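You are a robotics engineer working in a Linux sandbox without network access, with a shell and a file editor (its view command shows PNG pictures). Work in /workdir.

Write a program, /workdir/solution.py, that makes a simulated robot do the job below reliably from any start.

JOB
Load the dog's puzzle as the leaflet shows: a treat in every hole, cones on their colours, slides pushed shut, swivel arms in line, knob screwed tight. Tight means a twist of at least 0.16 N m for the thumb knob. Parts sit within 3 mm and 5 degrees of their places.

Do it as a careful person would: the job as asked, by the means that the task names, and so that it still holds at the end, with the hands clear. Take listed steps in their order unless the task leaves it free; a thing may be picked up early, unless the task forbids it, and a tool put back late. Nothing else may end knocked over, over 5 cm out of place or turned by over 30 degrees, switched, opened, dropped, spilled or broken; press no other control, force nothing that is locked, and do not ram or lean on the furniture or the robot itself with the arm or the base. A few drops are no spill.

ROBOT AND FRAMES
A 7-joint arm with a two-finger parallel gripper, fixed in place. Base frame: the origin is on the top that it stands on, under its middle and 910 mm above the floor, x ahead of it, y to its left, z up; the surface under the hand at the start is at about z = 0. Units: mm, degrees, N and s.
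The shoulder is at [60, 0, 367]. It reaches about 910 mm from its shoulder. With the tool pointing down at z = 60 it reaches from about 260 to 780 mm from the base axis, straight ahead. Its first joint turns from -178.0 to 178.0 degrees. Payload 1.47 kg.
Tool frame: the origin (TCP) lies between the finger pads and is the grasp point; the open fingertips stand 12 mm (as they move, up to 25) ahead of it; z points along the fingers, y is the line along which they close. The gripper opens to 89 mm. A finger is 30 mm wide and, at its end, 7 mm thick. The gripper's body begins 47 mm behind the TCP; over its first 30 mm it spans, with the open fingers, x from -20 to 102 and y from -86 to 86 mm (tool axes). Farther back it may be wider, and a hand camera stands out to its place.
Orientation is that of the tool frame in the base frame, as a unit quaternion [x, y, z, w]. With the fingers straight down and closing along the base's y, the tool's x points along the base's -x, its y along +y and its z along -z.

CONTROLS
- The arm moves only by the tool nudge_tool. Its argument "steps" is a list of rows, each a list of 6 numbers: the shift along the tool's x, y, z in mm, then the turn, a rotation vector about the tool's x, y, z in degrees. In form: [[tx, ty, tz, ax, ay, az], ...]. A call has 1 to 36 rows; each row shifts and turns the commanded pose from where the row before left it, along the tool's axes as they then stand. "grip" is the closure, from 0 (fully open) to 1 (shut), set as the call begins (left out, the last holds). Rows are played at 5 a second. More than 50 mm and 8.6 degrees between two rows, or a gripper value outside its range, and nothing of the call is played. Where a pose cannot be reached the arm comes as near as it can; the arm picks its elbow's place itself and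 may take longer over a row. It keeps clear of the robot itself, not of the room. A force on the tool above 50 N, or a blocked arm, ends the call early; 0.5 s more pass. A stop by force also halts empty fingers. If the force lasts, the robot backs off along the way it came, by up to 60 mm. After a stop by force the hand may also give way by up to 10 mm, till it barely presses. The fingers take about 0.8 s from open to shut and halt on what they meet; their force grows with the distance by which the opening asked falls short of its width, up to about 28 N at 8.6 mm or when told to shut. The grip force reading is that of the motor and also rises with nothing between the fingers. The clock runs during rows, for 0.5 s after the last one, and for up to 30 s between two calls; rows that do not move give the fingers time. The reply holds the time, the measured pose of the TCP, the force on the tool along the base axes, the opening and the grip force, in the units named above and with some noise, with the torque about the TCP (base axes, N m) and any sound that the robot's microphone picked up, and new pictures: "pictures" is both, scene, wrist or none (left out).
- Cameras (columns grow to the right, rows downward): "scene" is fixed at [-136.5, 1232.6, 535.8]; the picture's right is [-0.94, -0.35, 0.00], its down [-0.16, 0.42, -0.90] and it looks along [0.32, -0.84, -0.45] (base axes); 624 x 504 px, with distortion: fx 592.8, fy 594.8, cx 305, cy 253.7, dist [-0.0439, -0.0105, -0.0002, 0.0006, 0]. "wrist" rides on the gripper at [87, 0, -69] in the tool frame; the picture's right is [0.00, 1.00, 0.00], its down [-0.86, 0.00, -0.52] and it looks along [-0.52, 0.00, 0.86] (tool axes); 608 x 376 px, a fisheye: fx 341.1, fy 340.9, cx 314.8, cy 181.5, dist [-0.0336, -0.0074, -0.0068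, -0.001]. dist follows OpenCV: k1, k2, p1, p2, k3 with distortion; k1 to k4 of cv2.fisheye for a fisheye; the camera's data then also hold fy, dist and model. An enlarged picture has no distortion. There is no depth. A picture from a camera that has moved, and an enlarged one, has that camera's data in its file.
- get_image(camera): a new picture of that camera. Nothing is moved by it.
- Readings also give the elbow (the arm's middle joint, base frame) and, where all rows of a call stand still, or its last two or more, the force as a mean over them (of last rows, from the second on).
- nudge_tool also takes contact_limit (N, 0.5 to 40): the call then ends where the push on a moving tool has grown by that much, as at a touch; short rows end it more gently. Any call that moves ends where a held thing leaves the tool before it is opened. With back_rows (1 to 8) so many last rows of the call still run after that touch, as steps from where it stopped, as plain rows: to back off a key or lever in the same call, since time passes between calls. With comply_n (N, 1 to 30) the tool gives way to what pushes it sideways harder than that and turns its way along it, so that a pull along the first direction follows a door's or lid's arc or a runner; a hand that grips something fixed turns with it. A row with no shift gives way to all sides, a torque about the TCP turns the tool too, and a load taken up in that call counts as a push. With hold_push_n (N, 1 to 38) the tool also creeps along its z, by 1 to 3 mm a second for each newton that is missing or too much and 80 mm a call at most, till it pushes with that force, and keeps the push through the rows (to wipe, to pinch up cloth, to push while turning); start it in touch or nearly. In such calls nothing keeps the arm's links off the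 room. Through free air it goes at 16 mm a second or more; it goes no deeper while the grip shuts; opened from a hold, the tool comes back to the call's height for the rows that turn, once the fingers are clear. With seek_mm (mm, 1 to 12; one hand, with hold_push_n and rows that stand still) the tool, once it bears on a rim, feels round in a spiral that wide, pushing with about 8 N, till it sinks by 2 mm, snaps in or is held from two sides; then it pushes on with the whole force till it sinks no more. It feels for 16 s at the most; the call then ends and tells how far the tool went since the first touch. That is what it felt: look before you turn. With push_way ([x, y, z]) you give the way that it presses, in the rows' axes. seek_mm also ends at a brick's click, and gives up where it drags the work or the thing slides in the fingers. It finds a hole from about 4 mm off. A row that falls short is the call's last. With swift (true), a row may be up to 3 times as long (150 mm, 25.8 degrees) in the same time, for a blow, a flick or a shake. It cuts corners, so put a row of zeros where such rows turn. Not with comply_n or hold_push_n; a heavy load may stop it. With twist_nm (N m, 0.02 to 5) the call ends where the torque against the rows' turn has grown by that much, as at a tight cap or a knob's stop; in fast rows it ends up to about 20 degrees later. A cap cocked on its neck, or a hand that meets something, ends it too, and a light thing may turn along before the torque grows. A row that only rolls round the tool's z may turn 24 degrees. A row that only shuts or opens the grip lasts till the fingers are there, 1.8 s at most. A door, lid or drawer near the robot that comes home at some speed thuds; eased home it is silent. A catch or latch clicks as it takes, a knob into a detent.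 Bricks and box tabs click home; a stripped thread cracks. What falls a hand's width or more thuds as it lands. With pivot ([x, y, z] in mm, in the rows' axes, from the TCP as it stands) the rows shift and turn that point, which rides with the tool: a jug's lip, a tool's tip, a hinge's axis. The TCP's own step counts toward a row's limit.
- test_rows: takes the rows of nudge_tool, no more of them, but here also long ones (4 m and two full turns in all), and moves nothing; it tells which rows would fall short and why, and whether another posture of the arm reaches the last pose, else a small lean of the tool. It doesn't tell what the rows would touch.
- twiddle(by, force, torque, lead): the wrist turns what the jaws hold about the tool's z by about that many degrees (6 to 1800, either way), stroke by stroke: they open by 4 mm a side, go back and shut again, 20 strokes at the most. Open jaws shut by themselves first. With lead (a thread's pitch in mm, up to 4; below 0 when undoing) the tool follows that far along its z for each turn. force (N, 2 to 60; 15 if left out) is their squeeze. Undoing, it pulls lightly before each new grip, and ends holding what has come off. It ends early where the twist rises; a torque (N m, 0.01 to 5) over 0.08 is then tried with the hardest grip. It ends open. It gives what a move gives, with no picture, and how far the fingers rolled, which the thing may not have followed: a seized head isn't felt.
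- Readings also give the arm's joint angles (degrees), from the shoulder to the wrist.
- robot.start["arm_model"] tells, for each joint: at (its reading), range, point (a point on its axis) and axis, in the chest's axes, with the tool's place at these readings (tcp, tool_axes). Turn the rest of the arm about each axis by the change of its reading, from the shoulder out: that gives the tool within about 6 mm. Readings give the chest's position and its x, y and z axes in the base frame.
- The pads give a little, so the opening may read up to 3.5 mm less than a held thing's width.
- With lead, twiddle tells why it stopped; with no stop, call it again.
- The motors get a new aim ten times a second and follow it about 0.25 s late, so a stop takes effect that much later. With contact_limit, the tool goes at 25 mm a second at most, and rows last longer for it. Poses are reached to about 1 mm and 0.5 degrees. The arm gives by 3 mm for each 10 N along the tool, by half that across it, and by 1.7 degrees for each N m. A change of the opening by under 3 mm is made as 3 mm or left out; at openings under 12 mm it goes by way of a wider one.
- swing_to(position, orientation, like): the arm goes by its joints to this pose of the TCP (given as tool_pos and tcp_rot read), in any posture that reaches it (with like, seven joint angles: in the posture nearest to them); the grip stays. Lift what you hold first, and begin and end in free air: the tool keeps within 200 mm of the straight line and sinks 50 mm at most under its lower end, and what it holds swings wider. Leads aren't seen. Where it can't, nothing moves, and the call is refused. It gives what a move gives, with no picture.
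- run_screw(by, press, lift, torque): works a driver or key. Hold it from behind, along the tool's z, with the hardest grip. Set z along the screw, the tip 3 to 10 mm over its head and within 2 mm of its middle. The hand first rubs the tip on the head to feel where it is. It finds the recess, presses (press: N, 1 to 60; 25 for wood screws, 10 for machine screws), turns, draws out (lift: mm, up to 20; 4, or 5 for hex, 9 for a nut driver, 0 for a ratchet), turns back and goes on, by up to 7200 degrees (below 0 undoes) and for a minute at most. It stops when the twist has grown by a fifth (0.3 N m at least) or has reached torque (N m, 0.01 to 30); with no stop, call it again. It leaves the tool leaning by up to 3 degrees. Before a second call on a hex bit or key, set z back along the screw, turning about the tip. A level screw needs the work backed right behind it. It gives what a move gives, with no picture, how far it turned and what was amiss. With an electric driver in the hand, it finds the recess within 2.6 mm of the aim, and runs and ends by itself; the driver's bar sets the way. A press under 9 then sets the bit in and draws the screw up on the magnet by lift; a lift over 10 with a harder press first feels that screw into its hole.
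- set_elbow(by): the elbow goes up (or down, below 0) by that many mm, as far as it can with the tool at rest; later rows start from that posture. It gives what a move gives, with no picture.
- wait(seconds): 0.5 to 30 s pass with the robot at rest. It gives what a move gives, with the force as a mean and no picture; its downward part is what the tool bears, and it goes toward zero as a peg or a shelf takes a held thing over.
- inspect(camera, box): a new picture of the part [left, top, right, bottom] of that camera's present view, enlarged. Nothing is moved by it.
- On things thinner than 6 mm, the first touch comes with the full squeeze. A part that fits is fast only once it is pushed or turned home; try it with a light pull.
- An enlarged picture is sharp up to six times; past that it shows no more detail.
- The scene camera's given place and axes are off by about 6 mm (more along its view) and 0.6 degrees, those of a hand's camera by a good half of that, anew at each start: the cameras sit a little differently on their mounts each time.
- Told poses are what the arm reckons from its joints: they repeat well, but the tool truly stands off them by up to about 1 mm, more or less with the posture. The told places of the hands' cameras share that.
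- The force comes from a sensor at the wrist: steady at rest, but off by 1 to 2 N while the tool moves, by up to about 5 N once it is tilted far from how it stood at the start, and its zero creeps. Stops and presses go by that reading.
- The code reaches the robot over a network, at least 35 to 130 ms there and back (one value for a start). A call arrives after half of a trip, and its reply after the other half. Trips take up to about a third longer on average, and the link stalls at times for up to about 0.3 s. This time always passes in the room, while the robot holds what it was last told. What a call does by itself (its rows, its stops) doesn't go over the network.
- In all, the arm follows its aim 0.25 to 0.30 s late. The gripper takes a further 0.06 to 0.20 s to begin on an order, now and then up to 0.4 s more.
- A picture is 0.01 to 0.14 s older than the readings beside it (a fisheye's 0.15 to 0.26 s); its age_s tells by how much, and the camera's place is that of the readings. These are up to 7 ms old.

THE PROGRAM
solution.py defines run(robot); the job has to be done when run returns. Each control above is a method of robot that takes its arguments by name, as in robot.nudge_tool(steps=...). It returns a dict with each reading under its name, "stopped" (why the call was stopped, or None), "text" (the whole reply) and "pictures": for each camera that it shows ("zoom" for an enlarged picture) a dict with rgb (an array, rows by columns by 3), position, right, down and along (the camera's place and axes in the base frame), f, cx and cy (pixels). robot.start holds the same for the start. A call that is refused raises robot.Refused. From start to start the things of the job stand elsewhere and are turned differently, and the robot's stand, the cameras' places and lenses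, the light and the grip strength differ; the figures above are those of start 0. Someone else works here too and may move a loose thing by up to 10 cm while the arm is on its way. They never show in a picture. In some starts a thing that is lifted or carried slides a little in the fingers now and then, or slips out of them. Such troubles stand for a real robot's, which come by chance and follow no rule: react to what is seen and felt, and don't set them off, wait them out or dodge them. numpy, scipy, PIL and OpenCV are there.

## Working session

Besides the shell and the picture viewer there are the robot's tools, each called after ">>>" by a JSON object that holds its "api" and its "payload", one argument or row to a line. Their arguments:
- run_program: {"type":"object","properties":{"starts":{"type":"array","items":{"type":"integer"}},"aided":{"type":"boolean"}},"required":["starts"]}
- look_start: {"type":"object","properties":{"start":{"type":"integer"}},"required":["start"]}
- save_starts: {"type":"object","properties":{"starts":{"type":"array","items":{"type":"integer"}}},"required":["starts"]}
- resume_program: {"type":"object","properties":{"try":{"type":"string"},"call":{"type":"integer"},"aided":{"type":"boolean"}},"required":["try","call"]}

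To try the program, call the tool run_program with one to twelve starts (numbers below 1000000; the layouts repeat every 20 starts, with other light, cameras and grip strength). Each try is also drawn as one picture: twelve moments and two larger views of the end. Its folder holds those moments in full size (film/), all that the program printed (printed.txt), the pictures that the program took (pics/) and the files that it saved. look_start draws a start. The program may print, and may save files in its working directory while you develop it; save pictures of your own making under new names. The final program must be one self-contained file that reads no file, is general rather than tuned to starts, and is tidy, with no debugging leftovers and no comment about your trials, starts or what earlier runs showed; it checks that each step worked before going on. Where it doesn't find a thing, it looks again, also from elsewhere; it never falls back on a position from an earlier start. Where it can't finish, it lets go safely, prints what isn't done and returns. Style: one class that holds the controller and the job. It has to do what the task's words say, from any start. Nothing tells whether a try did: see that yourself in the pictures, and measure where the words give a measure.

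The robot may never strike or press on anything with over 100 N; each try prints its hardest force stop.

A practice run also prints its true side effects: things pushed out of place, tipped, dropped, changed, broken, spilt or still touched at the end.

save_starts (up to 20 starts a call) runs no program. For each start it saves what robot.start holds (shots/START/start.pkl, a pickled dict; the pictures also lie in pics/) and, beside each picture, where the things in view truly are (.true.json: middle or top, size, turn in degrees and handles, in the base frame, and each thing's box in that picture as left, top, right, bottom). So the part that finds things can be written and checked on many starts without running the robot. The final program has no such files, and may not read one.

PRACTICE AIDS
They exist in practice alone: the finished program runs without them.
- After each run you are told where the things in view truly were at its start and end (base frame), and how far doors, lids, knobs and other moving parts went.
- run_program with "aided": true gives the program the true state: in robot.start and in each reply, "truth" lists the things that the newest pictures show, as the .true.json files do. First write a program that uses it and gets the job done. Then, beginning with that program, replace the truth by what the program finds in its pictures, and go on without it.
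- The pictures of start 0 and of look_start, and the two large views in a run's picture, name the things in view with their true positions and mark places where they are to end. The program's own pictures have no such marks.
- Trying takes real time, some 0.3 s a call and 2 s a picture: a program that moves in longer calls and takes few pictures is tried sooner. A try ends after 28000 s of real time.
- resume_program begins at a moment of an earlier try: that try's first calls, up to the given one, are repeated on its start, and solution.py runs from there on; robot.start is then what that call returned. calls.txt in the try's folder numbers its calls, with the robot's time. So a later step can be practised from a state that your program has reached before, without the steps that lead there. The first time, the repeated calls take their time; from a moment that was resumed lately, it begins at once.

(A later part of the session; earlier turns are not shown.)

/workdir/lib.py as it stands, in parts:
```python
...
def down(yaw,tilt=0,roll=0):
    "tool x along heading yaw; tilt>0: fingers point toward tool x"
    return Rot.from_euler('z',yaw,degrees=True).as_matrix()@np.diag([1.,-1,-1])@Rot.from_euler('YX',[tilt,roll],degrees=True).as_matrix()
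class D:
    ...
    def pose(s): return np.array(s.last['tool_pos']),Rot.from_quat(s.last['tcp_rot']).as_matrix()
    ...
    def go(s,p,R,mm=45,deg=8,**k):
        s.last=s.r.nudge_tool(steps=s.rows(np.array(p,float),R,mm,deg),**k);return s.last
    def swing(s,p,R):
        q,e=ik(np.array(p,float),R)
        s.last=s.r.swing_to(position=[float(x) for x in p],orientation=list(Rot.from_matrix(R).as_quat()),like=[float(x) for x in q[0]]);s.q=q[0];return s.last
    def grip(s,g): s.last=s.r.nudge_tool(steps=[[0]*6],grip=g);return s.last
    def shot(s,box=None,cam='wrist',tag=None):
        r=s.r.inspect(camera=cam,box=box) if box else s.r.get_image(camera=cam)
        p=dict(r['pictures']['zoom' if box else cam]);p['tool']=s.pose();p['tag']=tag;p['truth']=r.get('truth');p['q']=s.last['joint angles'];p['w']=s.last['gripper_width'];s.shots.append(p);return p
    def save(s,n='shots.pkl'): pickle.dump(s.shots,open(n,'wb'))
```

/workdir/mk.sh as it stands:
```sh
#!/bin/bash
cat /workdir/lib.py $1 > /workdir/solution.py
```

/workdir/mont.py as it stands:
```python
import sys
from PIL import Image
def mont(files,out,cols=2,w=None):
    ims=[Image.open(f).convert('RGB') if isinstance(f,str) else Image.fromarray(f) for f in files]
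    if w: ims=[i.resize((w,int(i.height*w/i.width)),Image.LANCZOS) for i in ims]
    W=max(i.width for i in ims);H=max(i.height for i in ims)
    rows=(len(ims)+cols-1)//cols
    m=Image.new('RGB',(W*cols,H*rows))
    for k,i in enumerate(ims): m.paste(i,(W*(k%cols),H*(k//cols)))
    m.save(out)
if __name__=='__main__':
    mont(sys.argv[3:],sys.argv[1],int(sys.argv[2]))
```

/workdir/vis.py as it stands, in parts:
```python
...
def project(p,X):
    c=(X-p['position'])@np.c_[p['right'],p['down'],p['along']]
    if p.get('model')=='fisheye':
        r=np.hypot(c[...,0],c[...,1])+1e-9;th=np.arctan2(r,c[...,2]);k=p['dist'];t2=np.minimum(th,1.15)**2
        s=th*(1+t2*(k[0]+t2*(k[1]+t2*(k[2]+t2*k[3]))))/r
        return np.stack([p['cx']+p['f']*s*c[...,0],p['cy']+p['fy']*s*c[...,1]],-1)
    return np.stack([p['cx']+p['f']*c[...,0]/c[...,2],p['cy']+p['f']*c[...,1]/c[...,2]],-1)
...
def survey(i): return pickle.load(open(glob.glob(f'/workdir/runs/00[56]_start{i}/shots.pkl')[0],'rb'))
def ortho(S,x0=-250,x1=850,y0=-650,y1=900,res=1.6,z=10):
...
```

View /workdir/pics/o0.png

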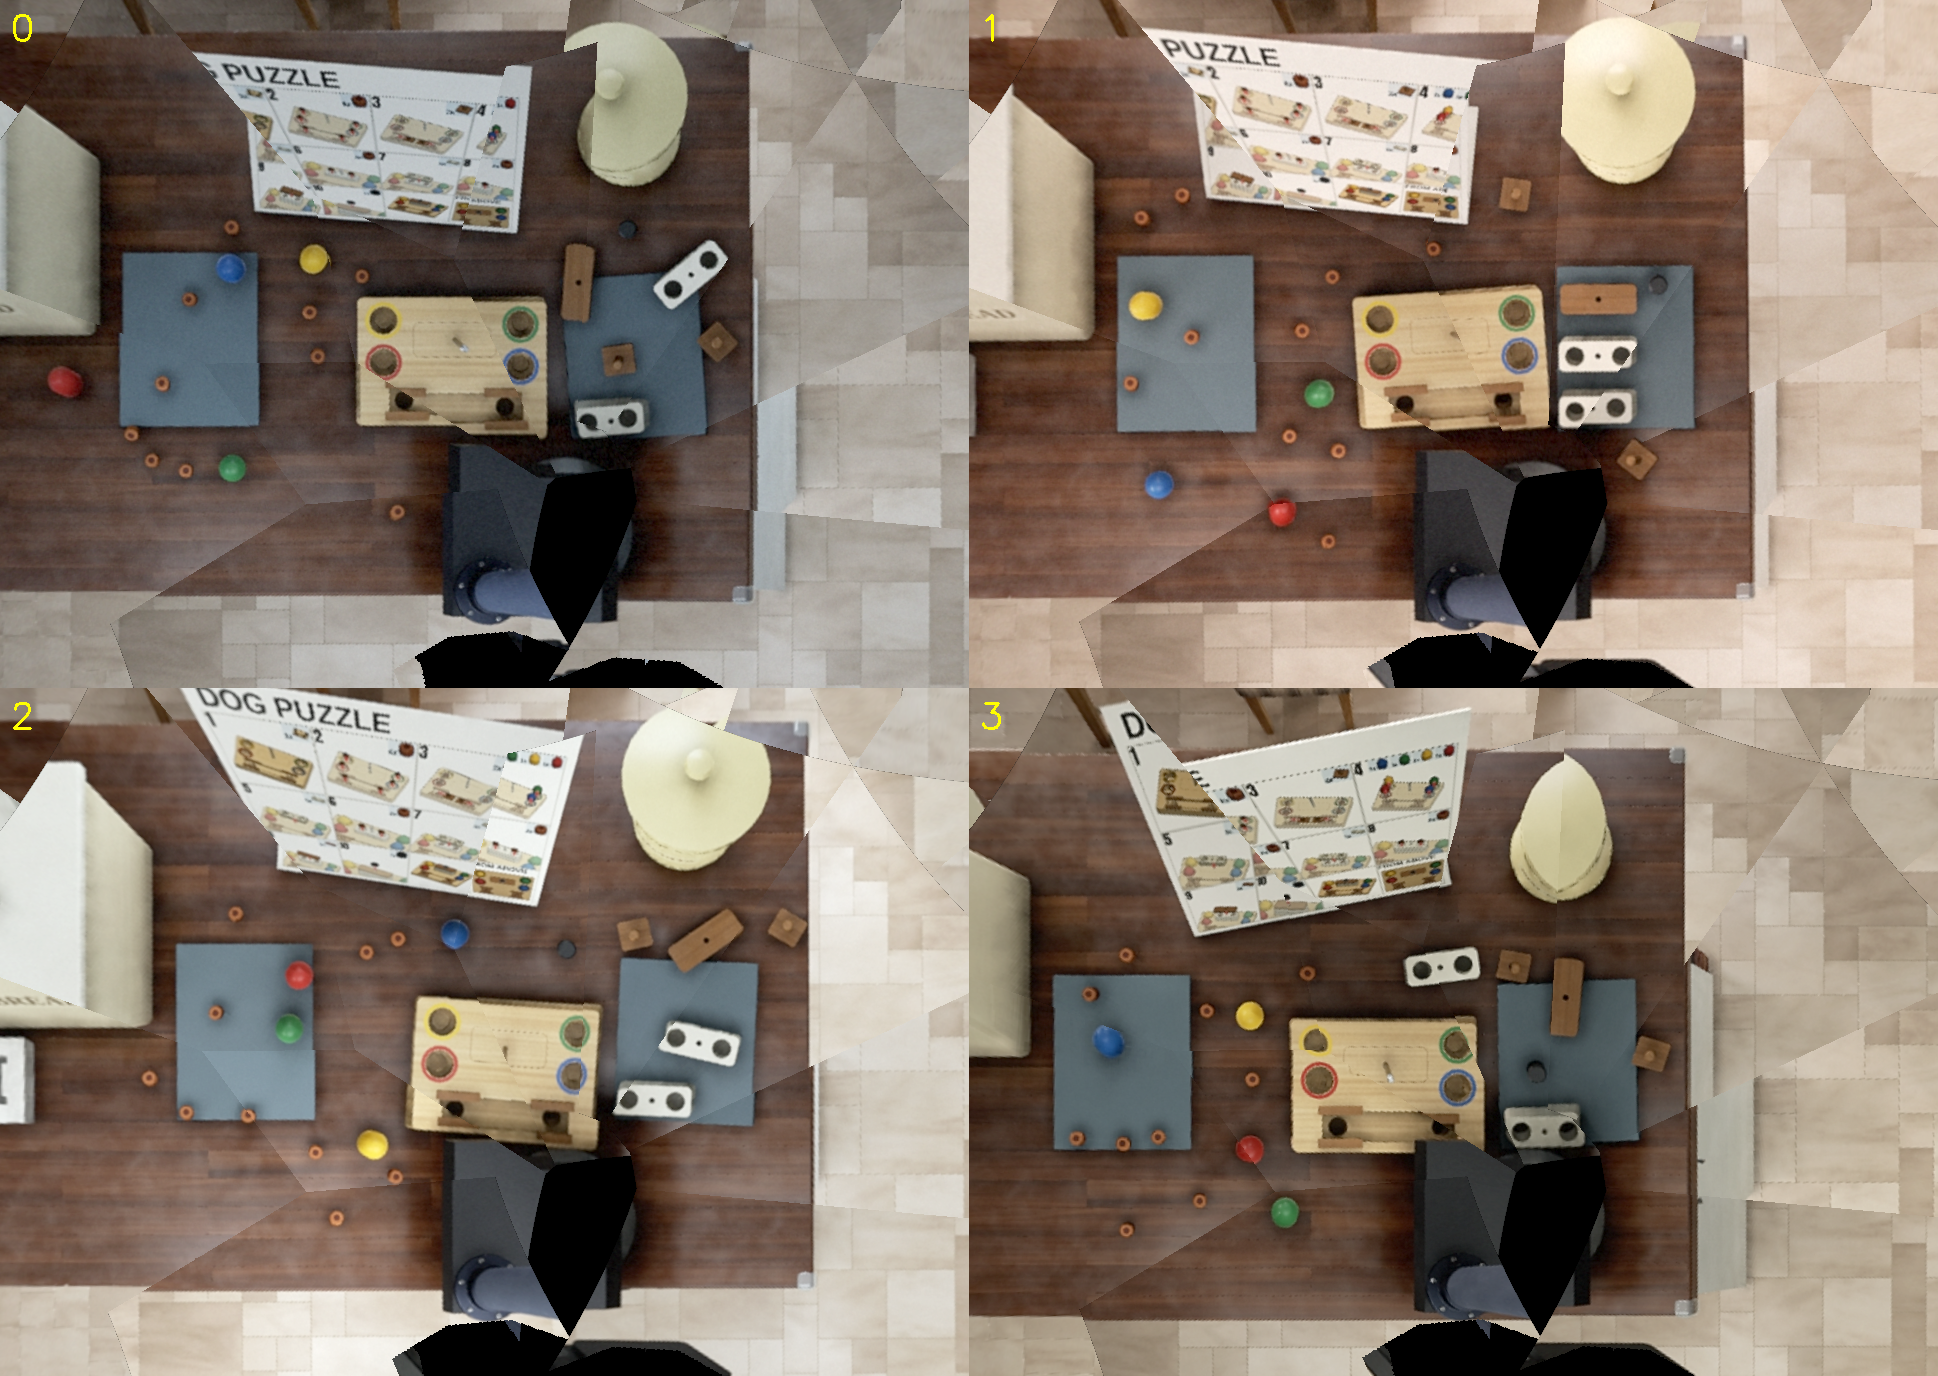

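View /workdir/pics/o1.png

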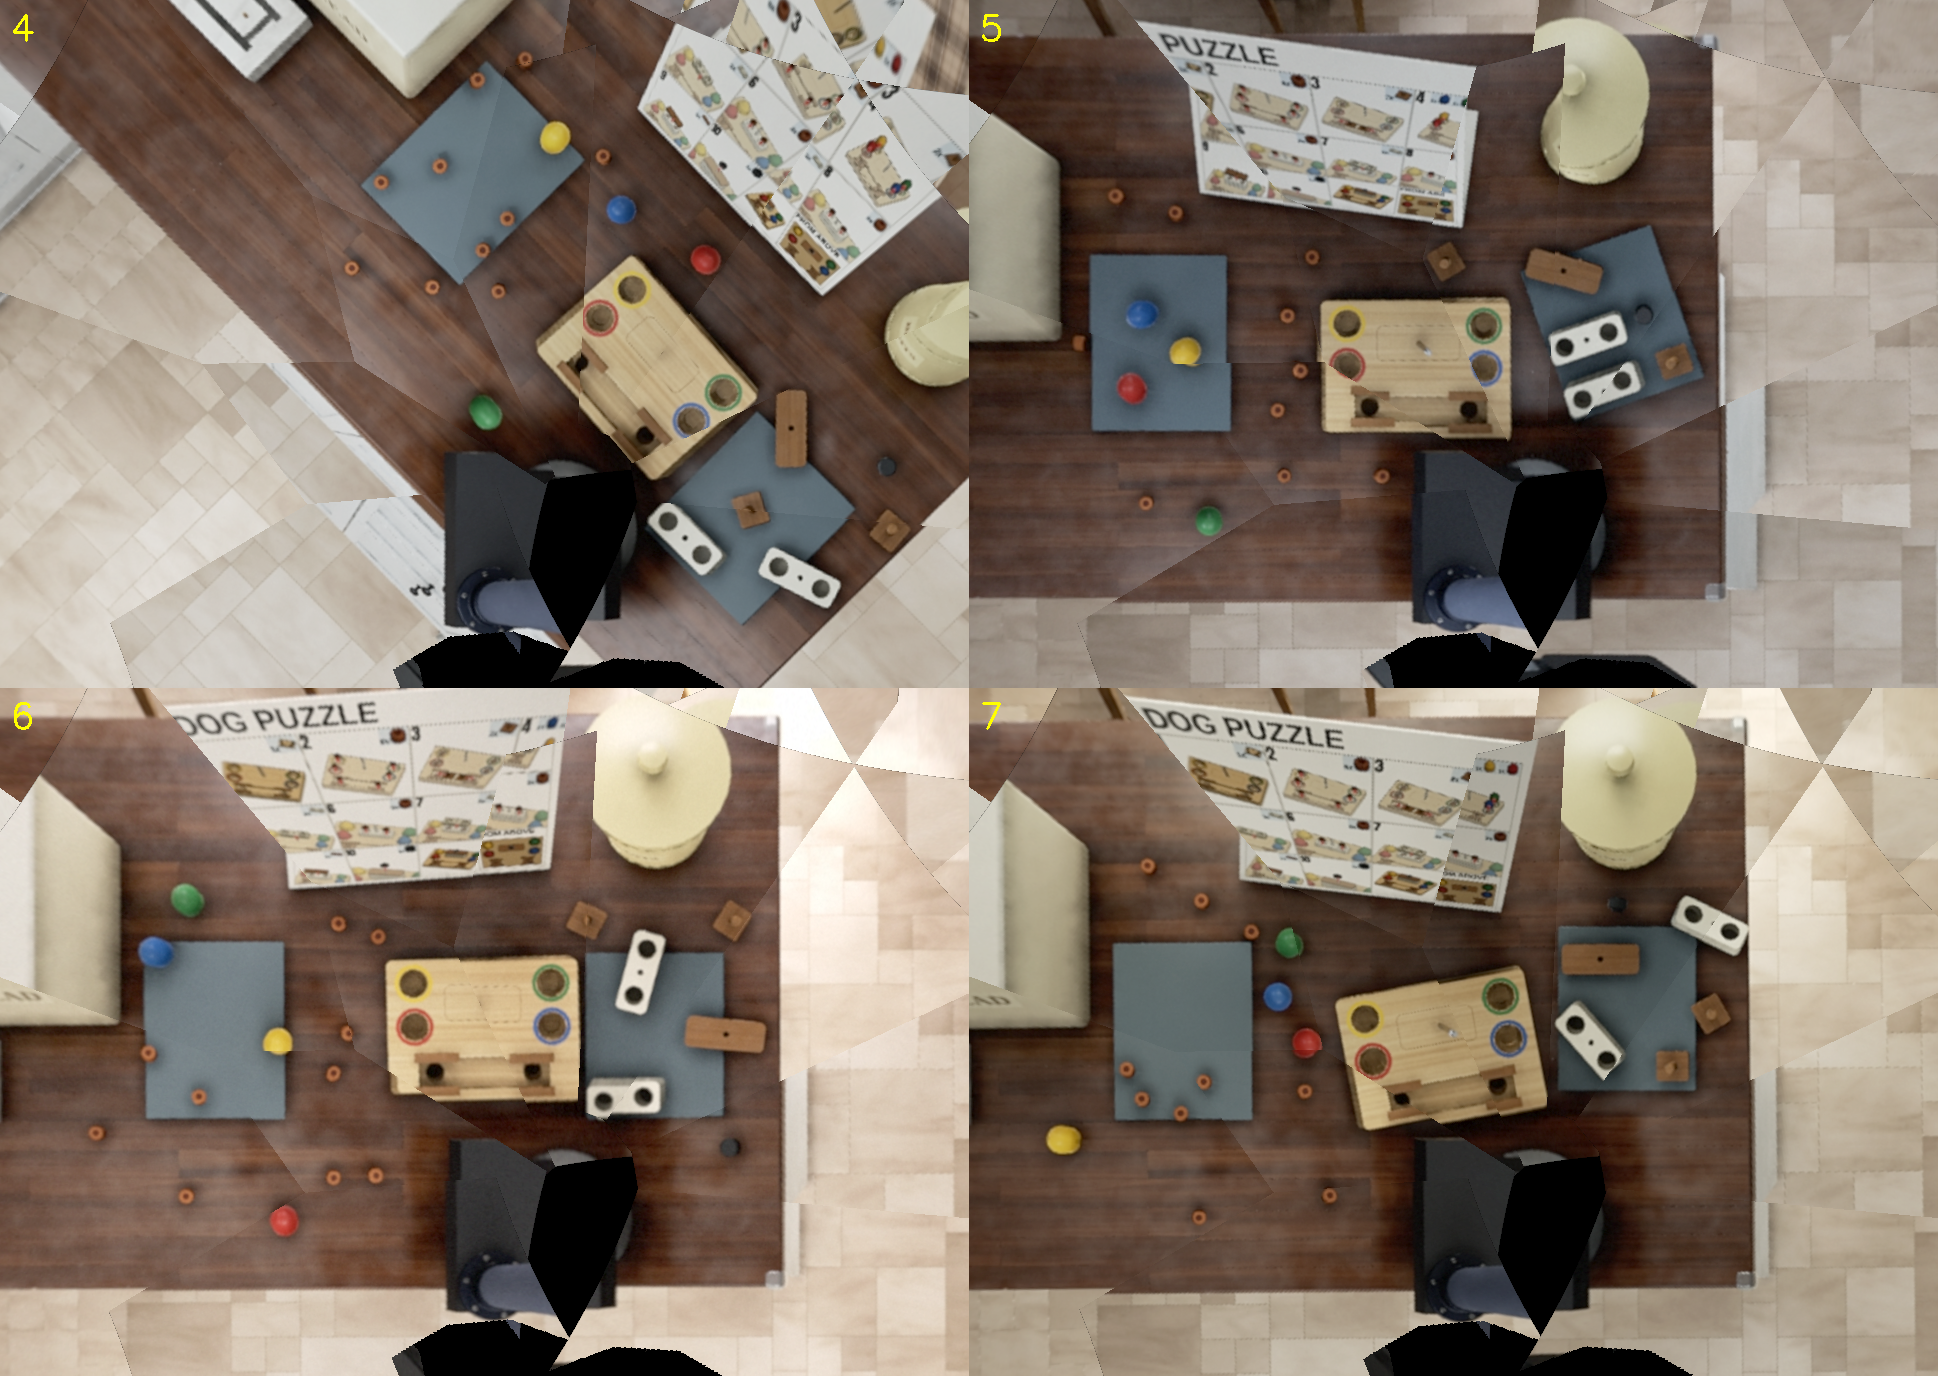

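View /workdir/pics/o2.png

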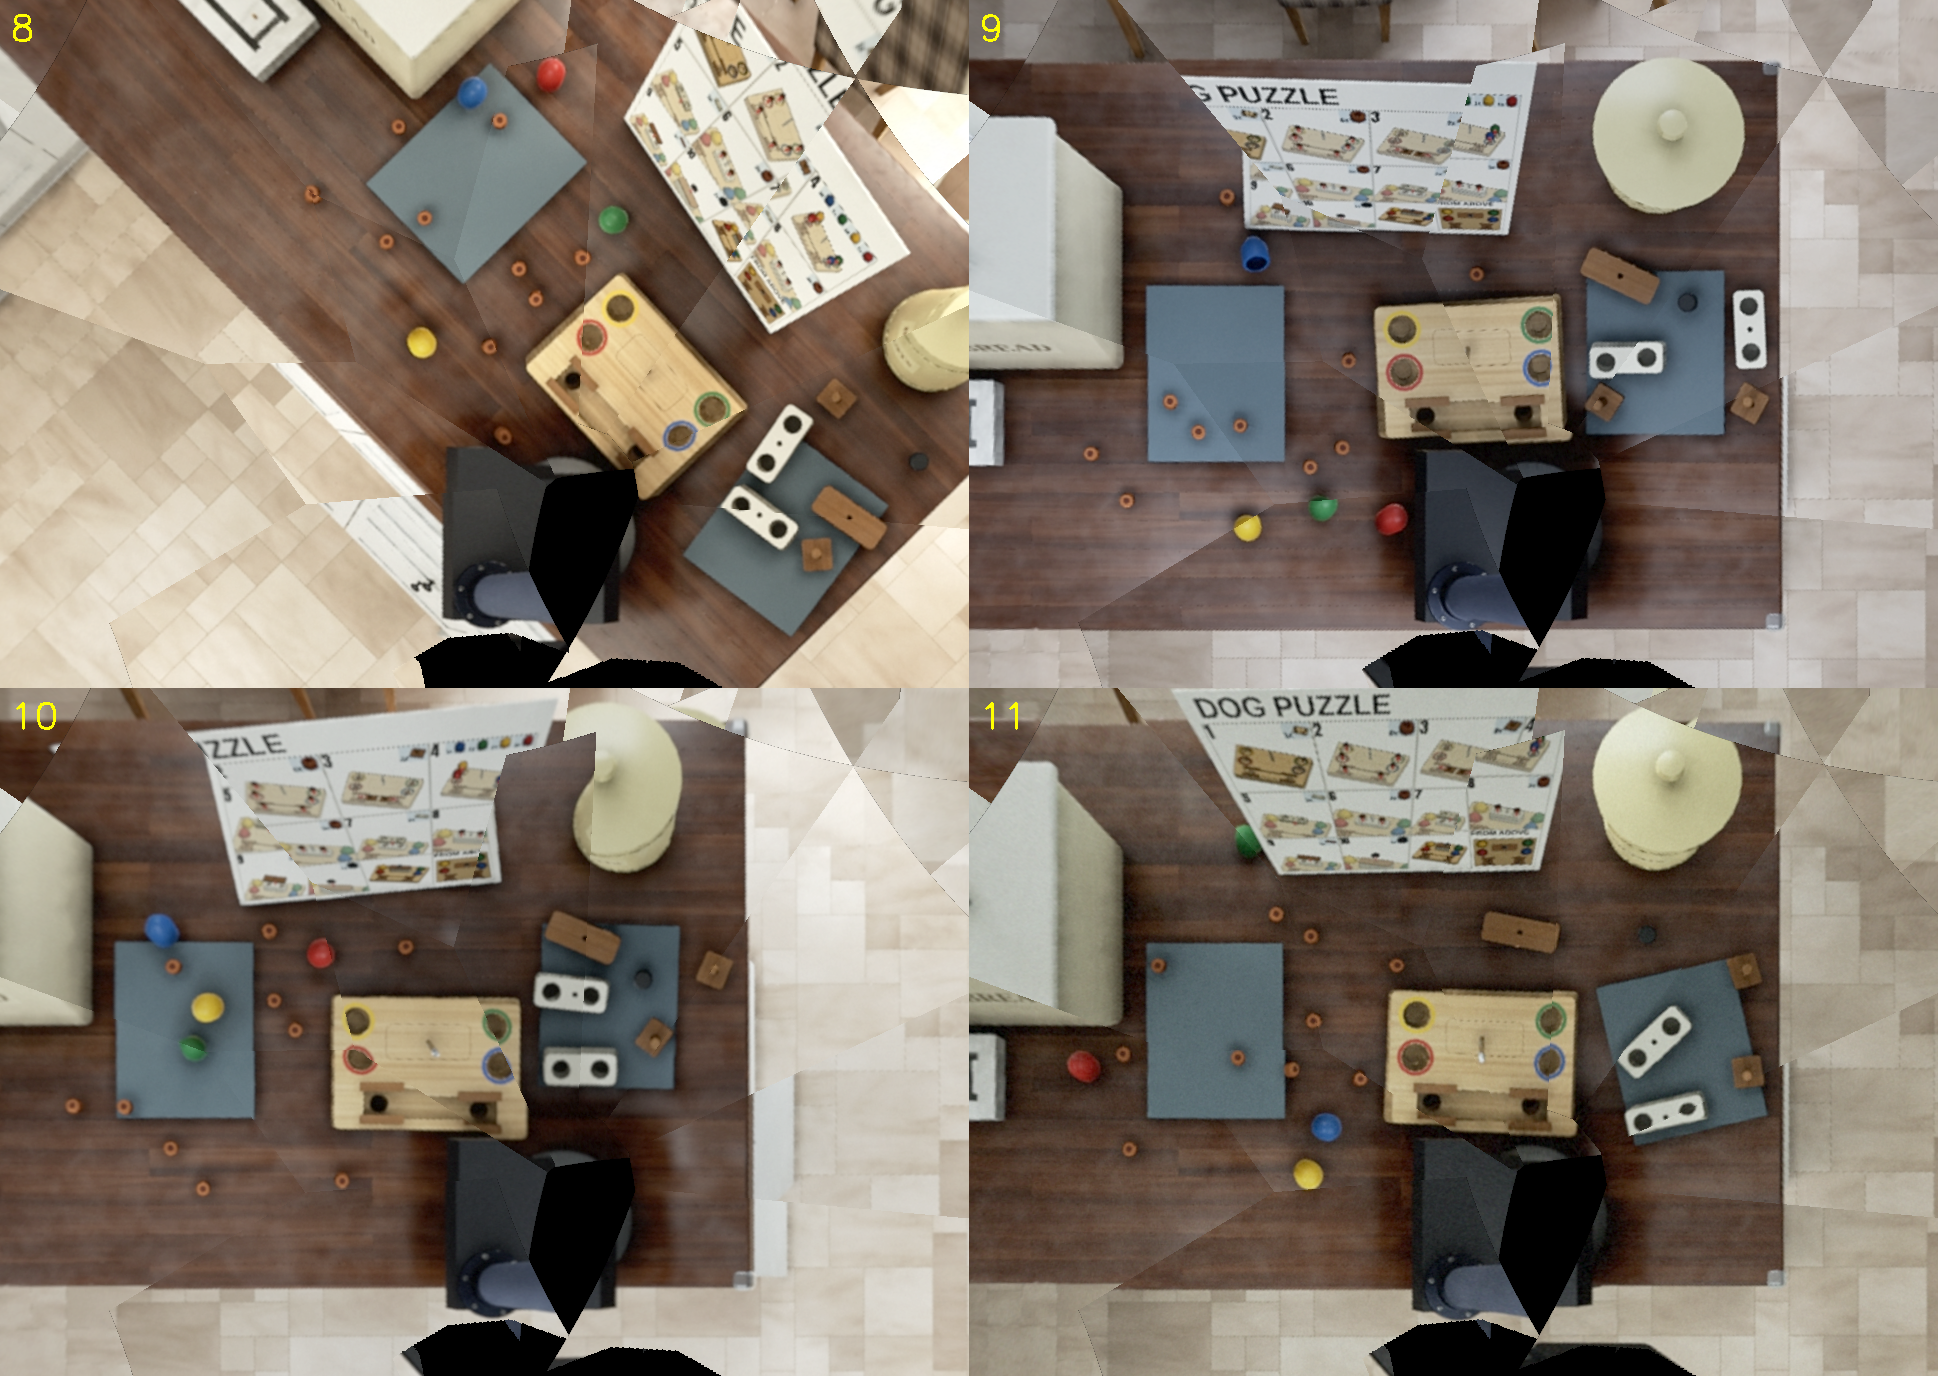

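```bash
cd /workdir; python3 -c "
from vis import *
ims=[]
for i in range(12,20):
    o=(255*(ortho(survey(i),x0=-200,x1=850,y0=-560,y1=800,res=2.1)/255.)**.7).astype(np.uint8);cv2.putText(o,str(i),(10,40),0,1.2,(255,255,0),2);ims.append(o)
mont(ims,'pics/o3.png',3)"
```

```text
(no output)
```

View /workdir/pics/o3.png

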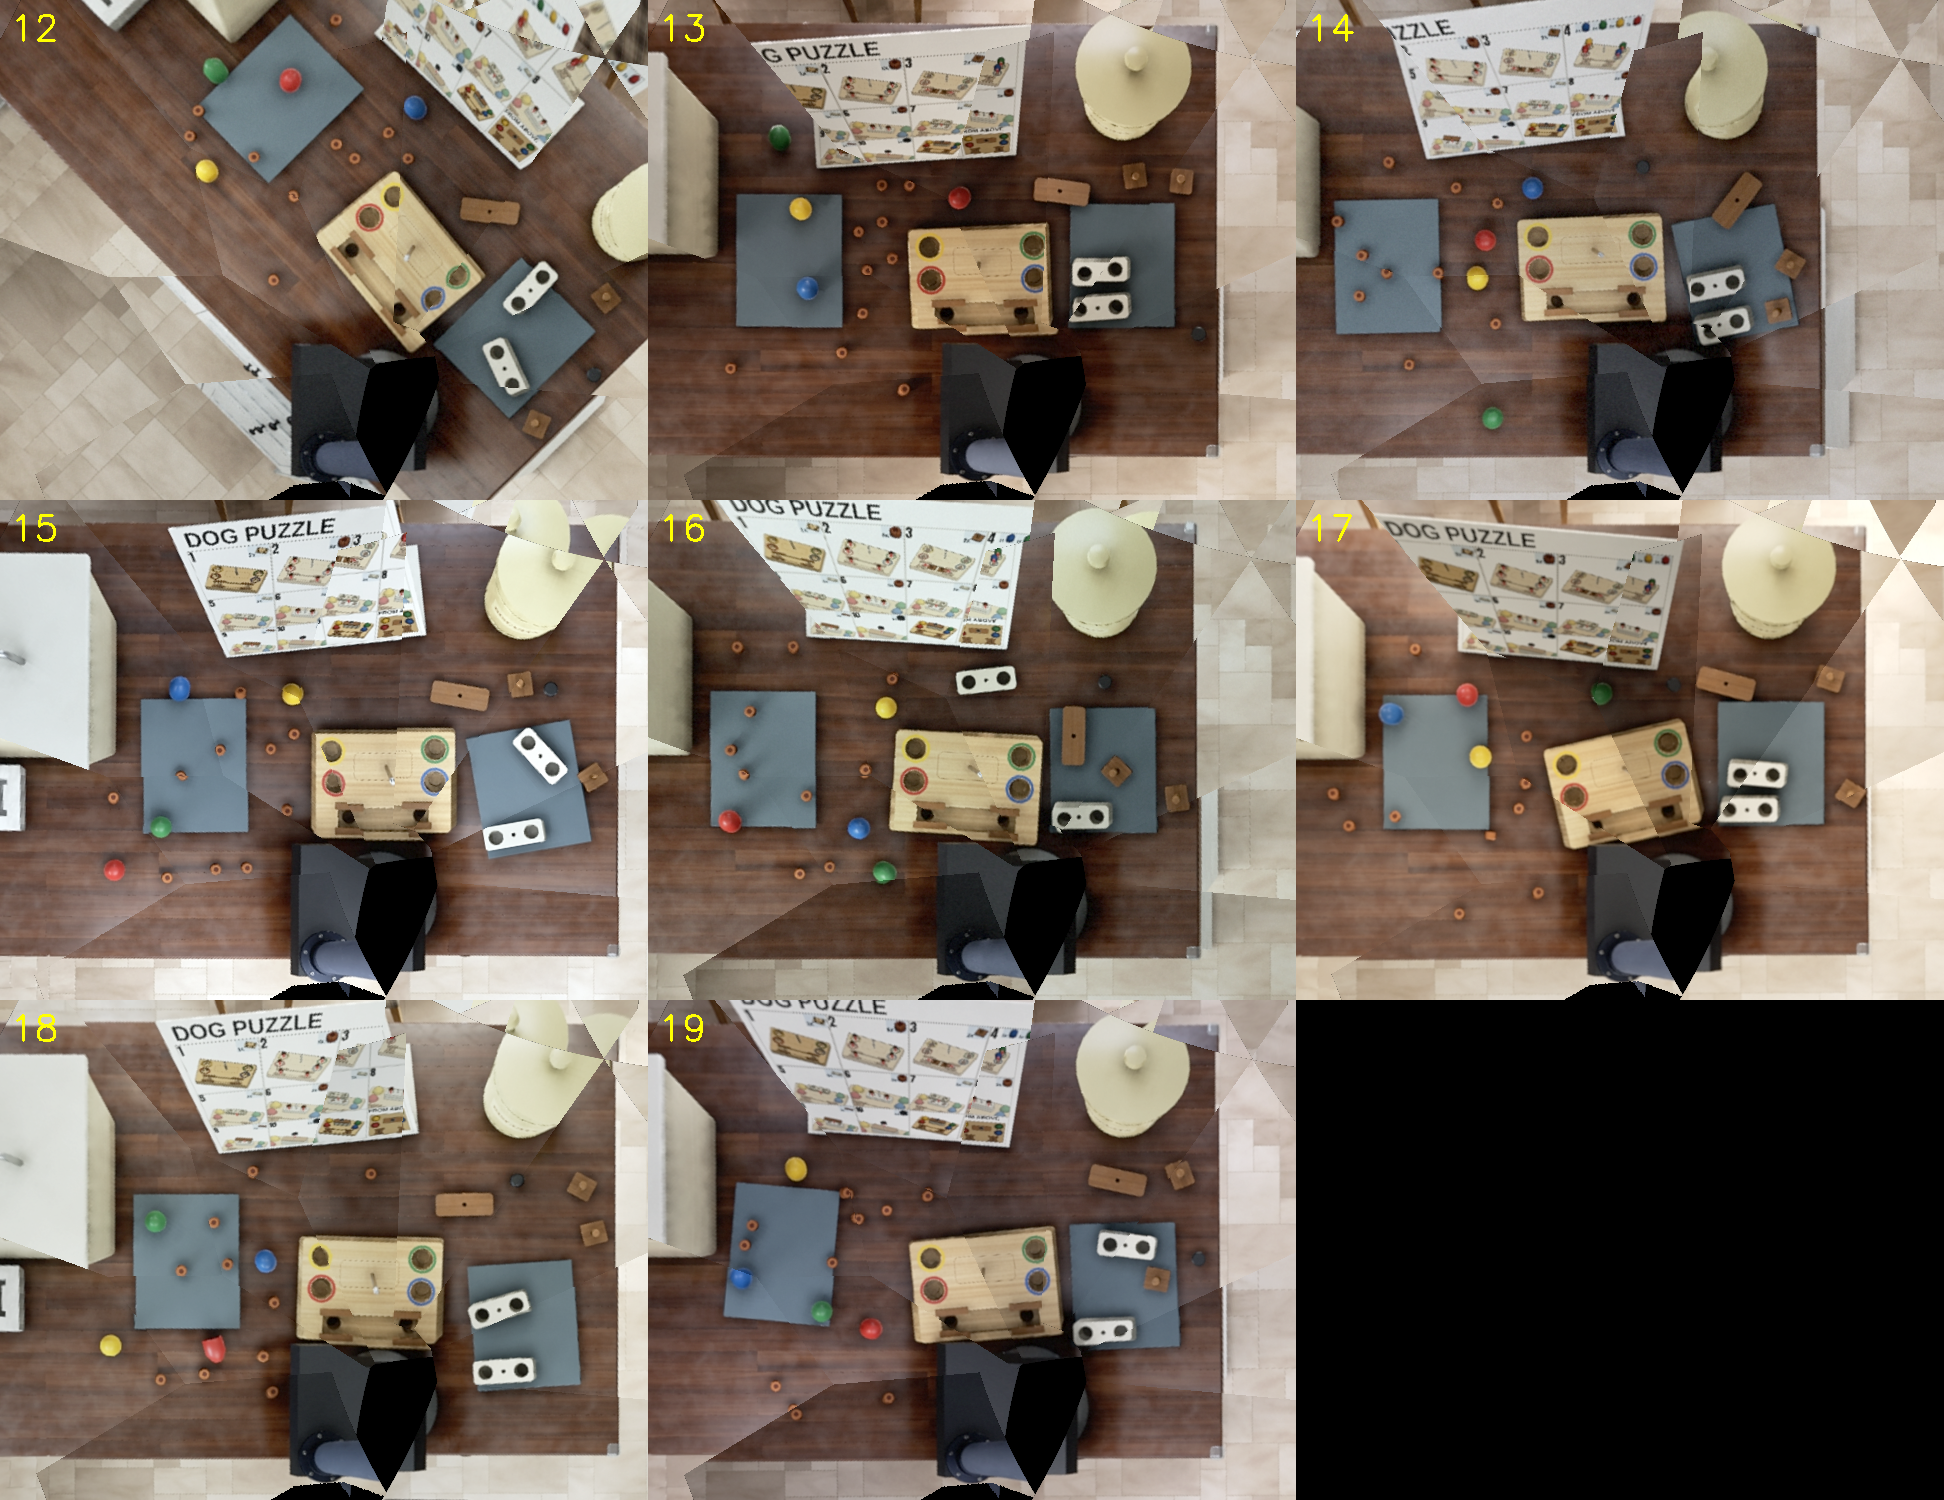

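```bash
cd /workdir
cat >> lib.py <<'E'
CAMP=np.array([87,0,-69.]);CAMA=np.array([-0.5177,0,0.8555])
def lookpose(X,dist,yaw,tilt,up=8):
    R=down(yaw,tilt);a=Rot.from_euler('y',up,degrees=True).apply(CAMA)
    return np.array(X,float)-R@(CAMP+dist*a),R
def zoomat(d,X,rad,tag=None):
    p,R=d.pose();w=d.r.start['pictures']['wrist']
    c=R.T@(np.array(X,float)-p)-CAMP;r_=np.array([0,1,0.]);c=np.array([c@r_,c@np.cross(CAMA,r_),c@CAMA])
    th=np.arctan2(np.hypot(*c[:2]),c[2]);uv=np.array([w['cx'],w['cy']])+w['f']*th*(1-.034*th*th)*c[:2]/np.hypot(*c[:2]);h=w['f']*rad/np.linalg.norm(c)
    H,W=w['rgb'].shape[:2]
    return d.shot([int(max(0,uv[0]-h)),int(max(0,uv[1]-h)),int(min(W,uv[0]+h)),int(min(H,uv[1]+h))],tag=tag)
E
cat > e3.py <<'E'
def run(robot):
    d=D(robot)
    p,R=d.pose();d.go(p+[0,0,350-p[2]],R)
    def v(X,dist,yaw,tilt,rad,tag):
        p,R=lookpose(X,dist,yaw,tilt)
        try: d.swing(p,R)
        except robot.Refused as e: print(tag,yaw,e);return
        d.last=robot.wait(seconds=0.5)
        zoomat(d,X,rad,tag)
    B=[313,128,30]
    for yaw,t,dist in [(20,20,400),(100,10,400),(-70,10,400),(10,-15,380),(-40,-10,340),(70,-10,340),(10,10,310)]: v(B,dist,yaw,t,190,'base')
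    for X in ([375,238,30],[250,205,30],[350,128,70]):
        for yaw,t in [(10,-10),(90,0),(-50,0)]: v(X,230,yaw,t,55,'det')
    for X,rad,tag in [([395,-120,25],80,'arm'),([295,-260,15],80,'lid'),([476,-272,14],45,'slide'),([115,-268,10],30,'knob'),([73,369,8],25,'treat'),([-2,444,25],45,'cone')]:
        az=np.degrees(np.arctan2(X[1],X[0]-60))
        for yaw,t in [(0,15),(70,-10),(-60,-25)]: v(X,220,az+yaw,t,rad,tag)
    d.swing([100,500,200],down(80))
    for g in [0,.5,.75,1]:
        d.grip(g);d.shot(tag='grip');d.shot([200,190,430,376],tag='gripz')
    d.grip(0)
    for yaw in [70,160]:
        d.swing([100,600,200],down(yaw));d.shot(cam='scene',tag='scene')
    d.save()
E
./mk.sh e3.py
```

```text
(no output)
```

>>> {"api": "run_program", "payload": {
  "starts": [6]
}}

```text
start 6: the program ran to its end; ended at 131 s after 119 calls; force stops 0; side effects: none; picture: runs/007_start6/film.png
truly, at the start (base frame, mm): dog puzzle base middle [313.0, 128.0, 52.0], turned -89.0 degrees; dog treat middle [42.0, 601.0, 8.0], turned 11.0 degrees; dog treat middle [73.0, 369.0, 8.0], turned -9.0 degrees; dog treat middle [141.0, 741.0, 8.0], turned -29.0 degrees; dog treat middle [77.0, 303.0, 8.0], turned 55.0 degrees; dog treat middle [302.0, 344.0, 8.0], turned -51.0 degrees; dog treat middle [474.0, 354.0, 8.0], turned -142.0 degrees; dog treat middle [263.0, 657.0, 18.0], turned 117.0 degrees; dog treat middle [236.0, 369.0, 8.0], turned -75.0 degrees; dog treat middle [196.0, 580.0, 18.0], turned -132.0 degrees; dog treat middle [454.0, 292.0, 8.0], turned 68.0 degrees; red cone middle [-2.0, 444.0, 25.0], turned -136.0 degrees; yellow cone middle [288.0, 454.0, 35.0], turned -103.0 degrees; green cone middle [508.0, 594.0, 25.0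], turned 113.0 degrees; blue cone middle [426.0, 638.0, 35.0], turned 8.0 degrees; slide cover middle [476.0, -272.0, 14.0], turned 148.0 degrees
truly, at the end (base frame, mm): dog puzzle base middle [313.0, 128.0, 52.0], turned -89.0 degrees; dog treat middle [42.0, 601.0, 8.0], turned 11.0 degrees; dog treat middle [73.0, 369.0, 8.0], turned -9.0 degrees; dog treat middle [141.0, 741.0, 8.0], turned -29.0 degrees; dog treat middle [77.0, 303.0, 8.0], turned 55.0 degrees; dog treat middle [302.0, 344.0, 8.0], turned -51.0 degrees; dog treat middle [474.0, 354.0, 8.0], turned -142.0 degrees; dog treat middle [263.0, 657.0, 18.0], turned 117.0 degrees; dog treat middle [236.0, 369.0, 8.0], turned -75.0 degrees; dog treat middle [196.0, 580.0, 18.0], turned -132.0 degrees; dog treat middle [454.0, 292.0, 8.0], turned 68.0 degrees; red cone middle [-2.0, 444.0, 25.0], turned -136.0 degrees; yellow cone middle [288.0, 454.0, 35.0], turned -103.0 degrees; green cone middle [508.0, 594.0, 25.0], turned 113.0 degrees; blue cone middle [426.0, 638.0, 35.0], turned 8.0 degrees; slide cover middle [476.0, -272.0, 14.0], turned 148.0 degrees
knob -78.40256423537987 it found no way there; nothing moved
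```

```bash
cd /workdir; python3 -c "
import pickle,numpy as np;from mont import mont
S=pickle.load(open('runs/007_start6/shots.pkl','rb'))
g=lambda s:(255*(s['rgb']/255.)**.7).astype(np.uint8)
print([(i,s['tag']) for i,s in enumerate(S)])
mont([g(s) for s in S if s['tag']=='det'],'pics/a.png',3,500)
mont([g(s) for s in S if s['tag'] in('arm','lid','slide','knob','treat','cone')],'pics/b.png',6,300)
mont([g(s) for s in S if s['tag'] in('gripz',)]+[g(s) for s in S if s['tag'] in('base',)][:4],'pics/c.png',4,440)
"
```

```text
[(0, 'base'), (1, 'base'), (2, 'base'), (3, 'base'), (4, 'base'), (5, 'base'), (6, 'base'), (7, 'det'), (8, 'det'), (9, 'det'), (10, 'det'), (11, 'det'), (12, 'det'), (13, 'det'), (14, 'det'), (15, 'det'), (16, 'arm'), (17, 'arm'), (18, 'arm'), (19, 'lid'), (20, 'lid'), (21, 'lid'), (22, 'slide'), (23, 'slide'), (24, 'slide'), (25, 'knob'), (26, 'knob'), (27, 'treat'), (28, 'treat'), (29, 'treat'), (30, 'cone'), (31, 'cone'), (32, 'cone'), (33, 'grip'), (34, 'gripz'), (35, 'grip'), (36, 'gripz'), (37, 'grip'), (38, 'gripz'), (39, 'grip'), (40, 'gripz'), (41, 'scene'), (42, 'scene')]
```

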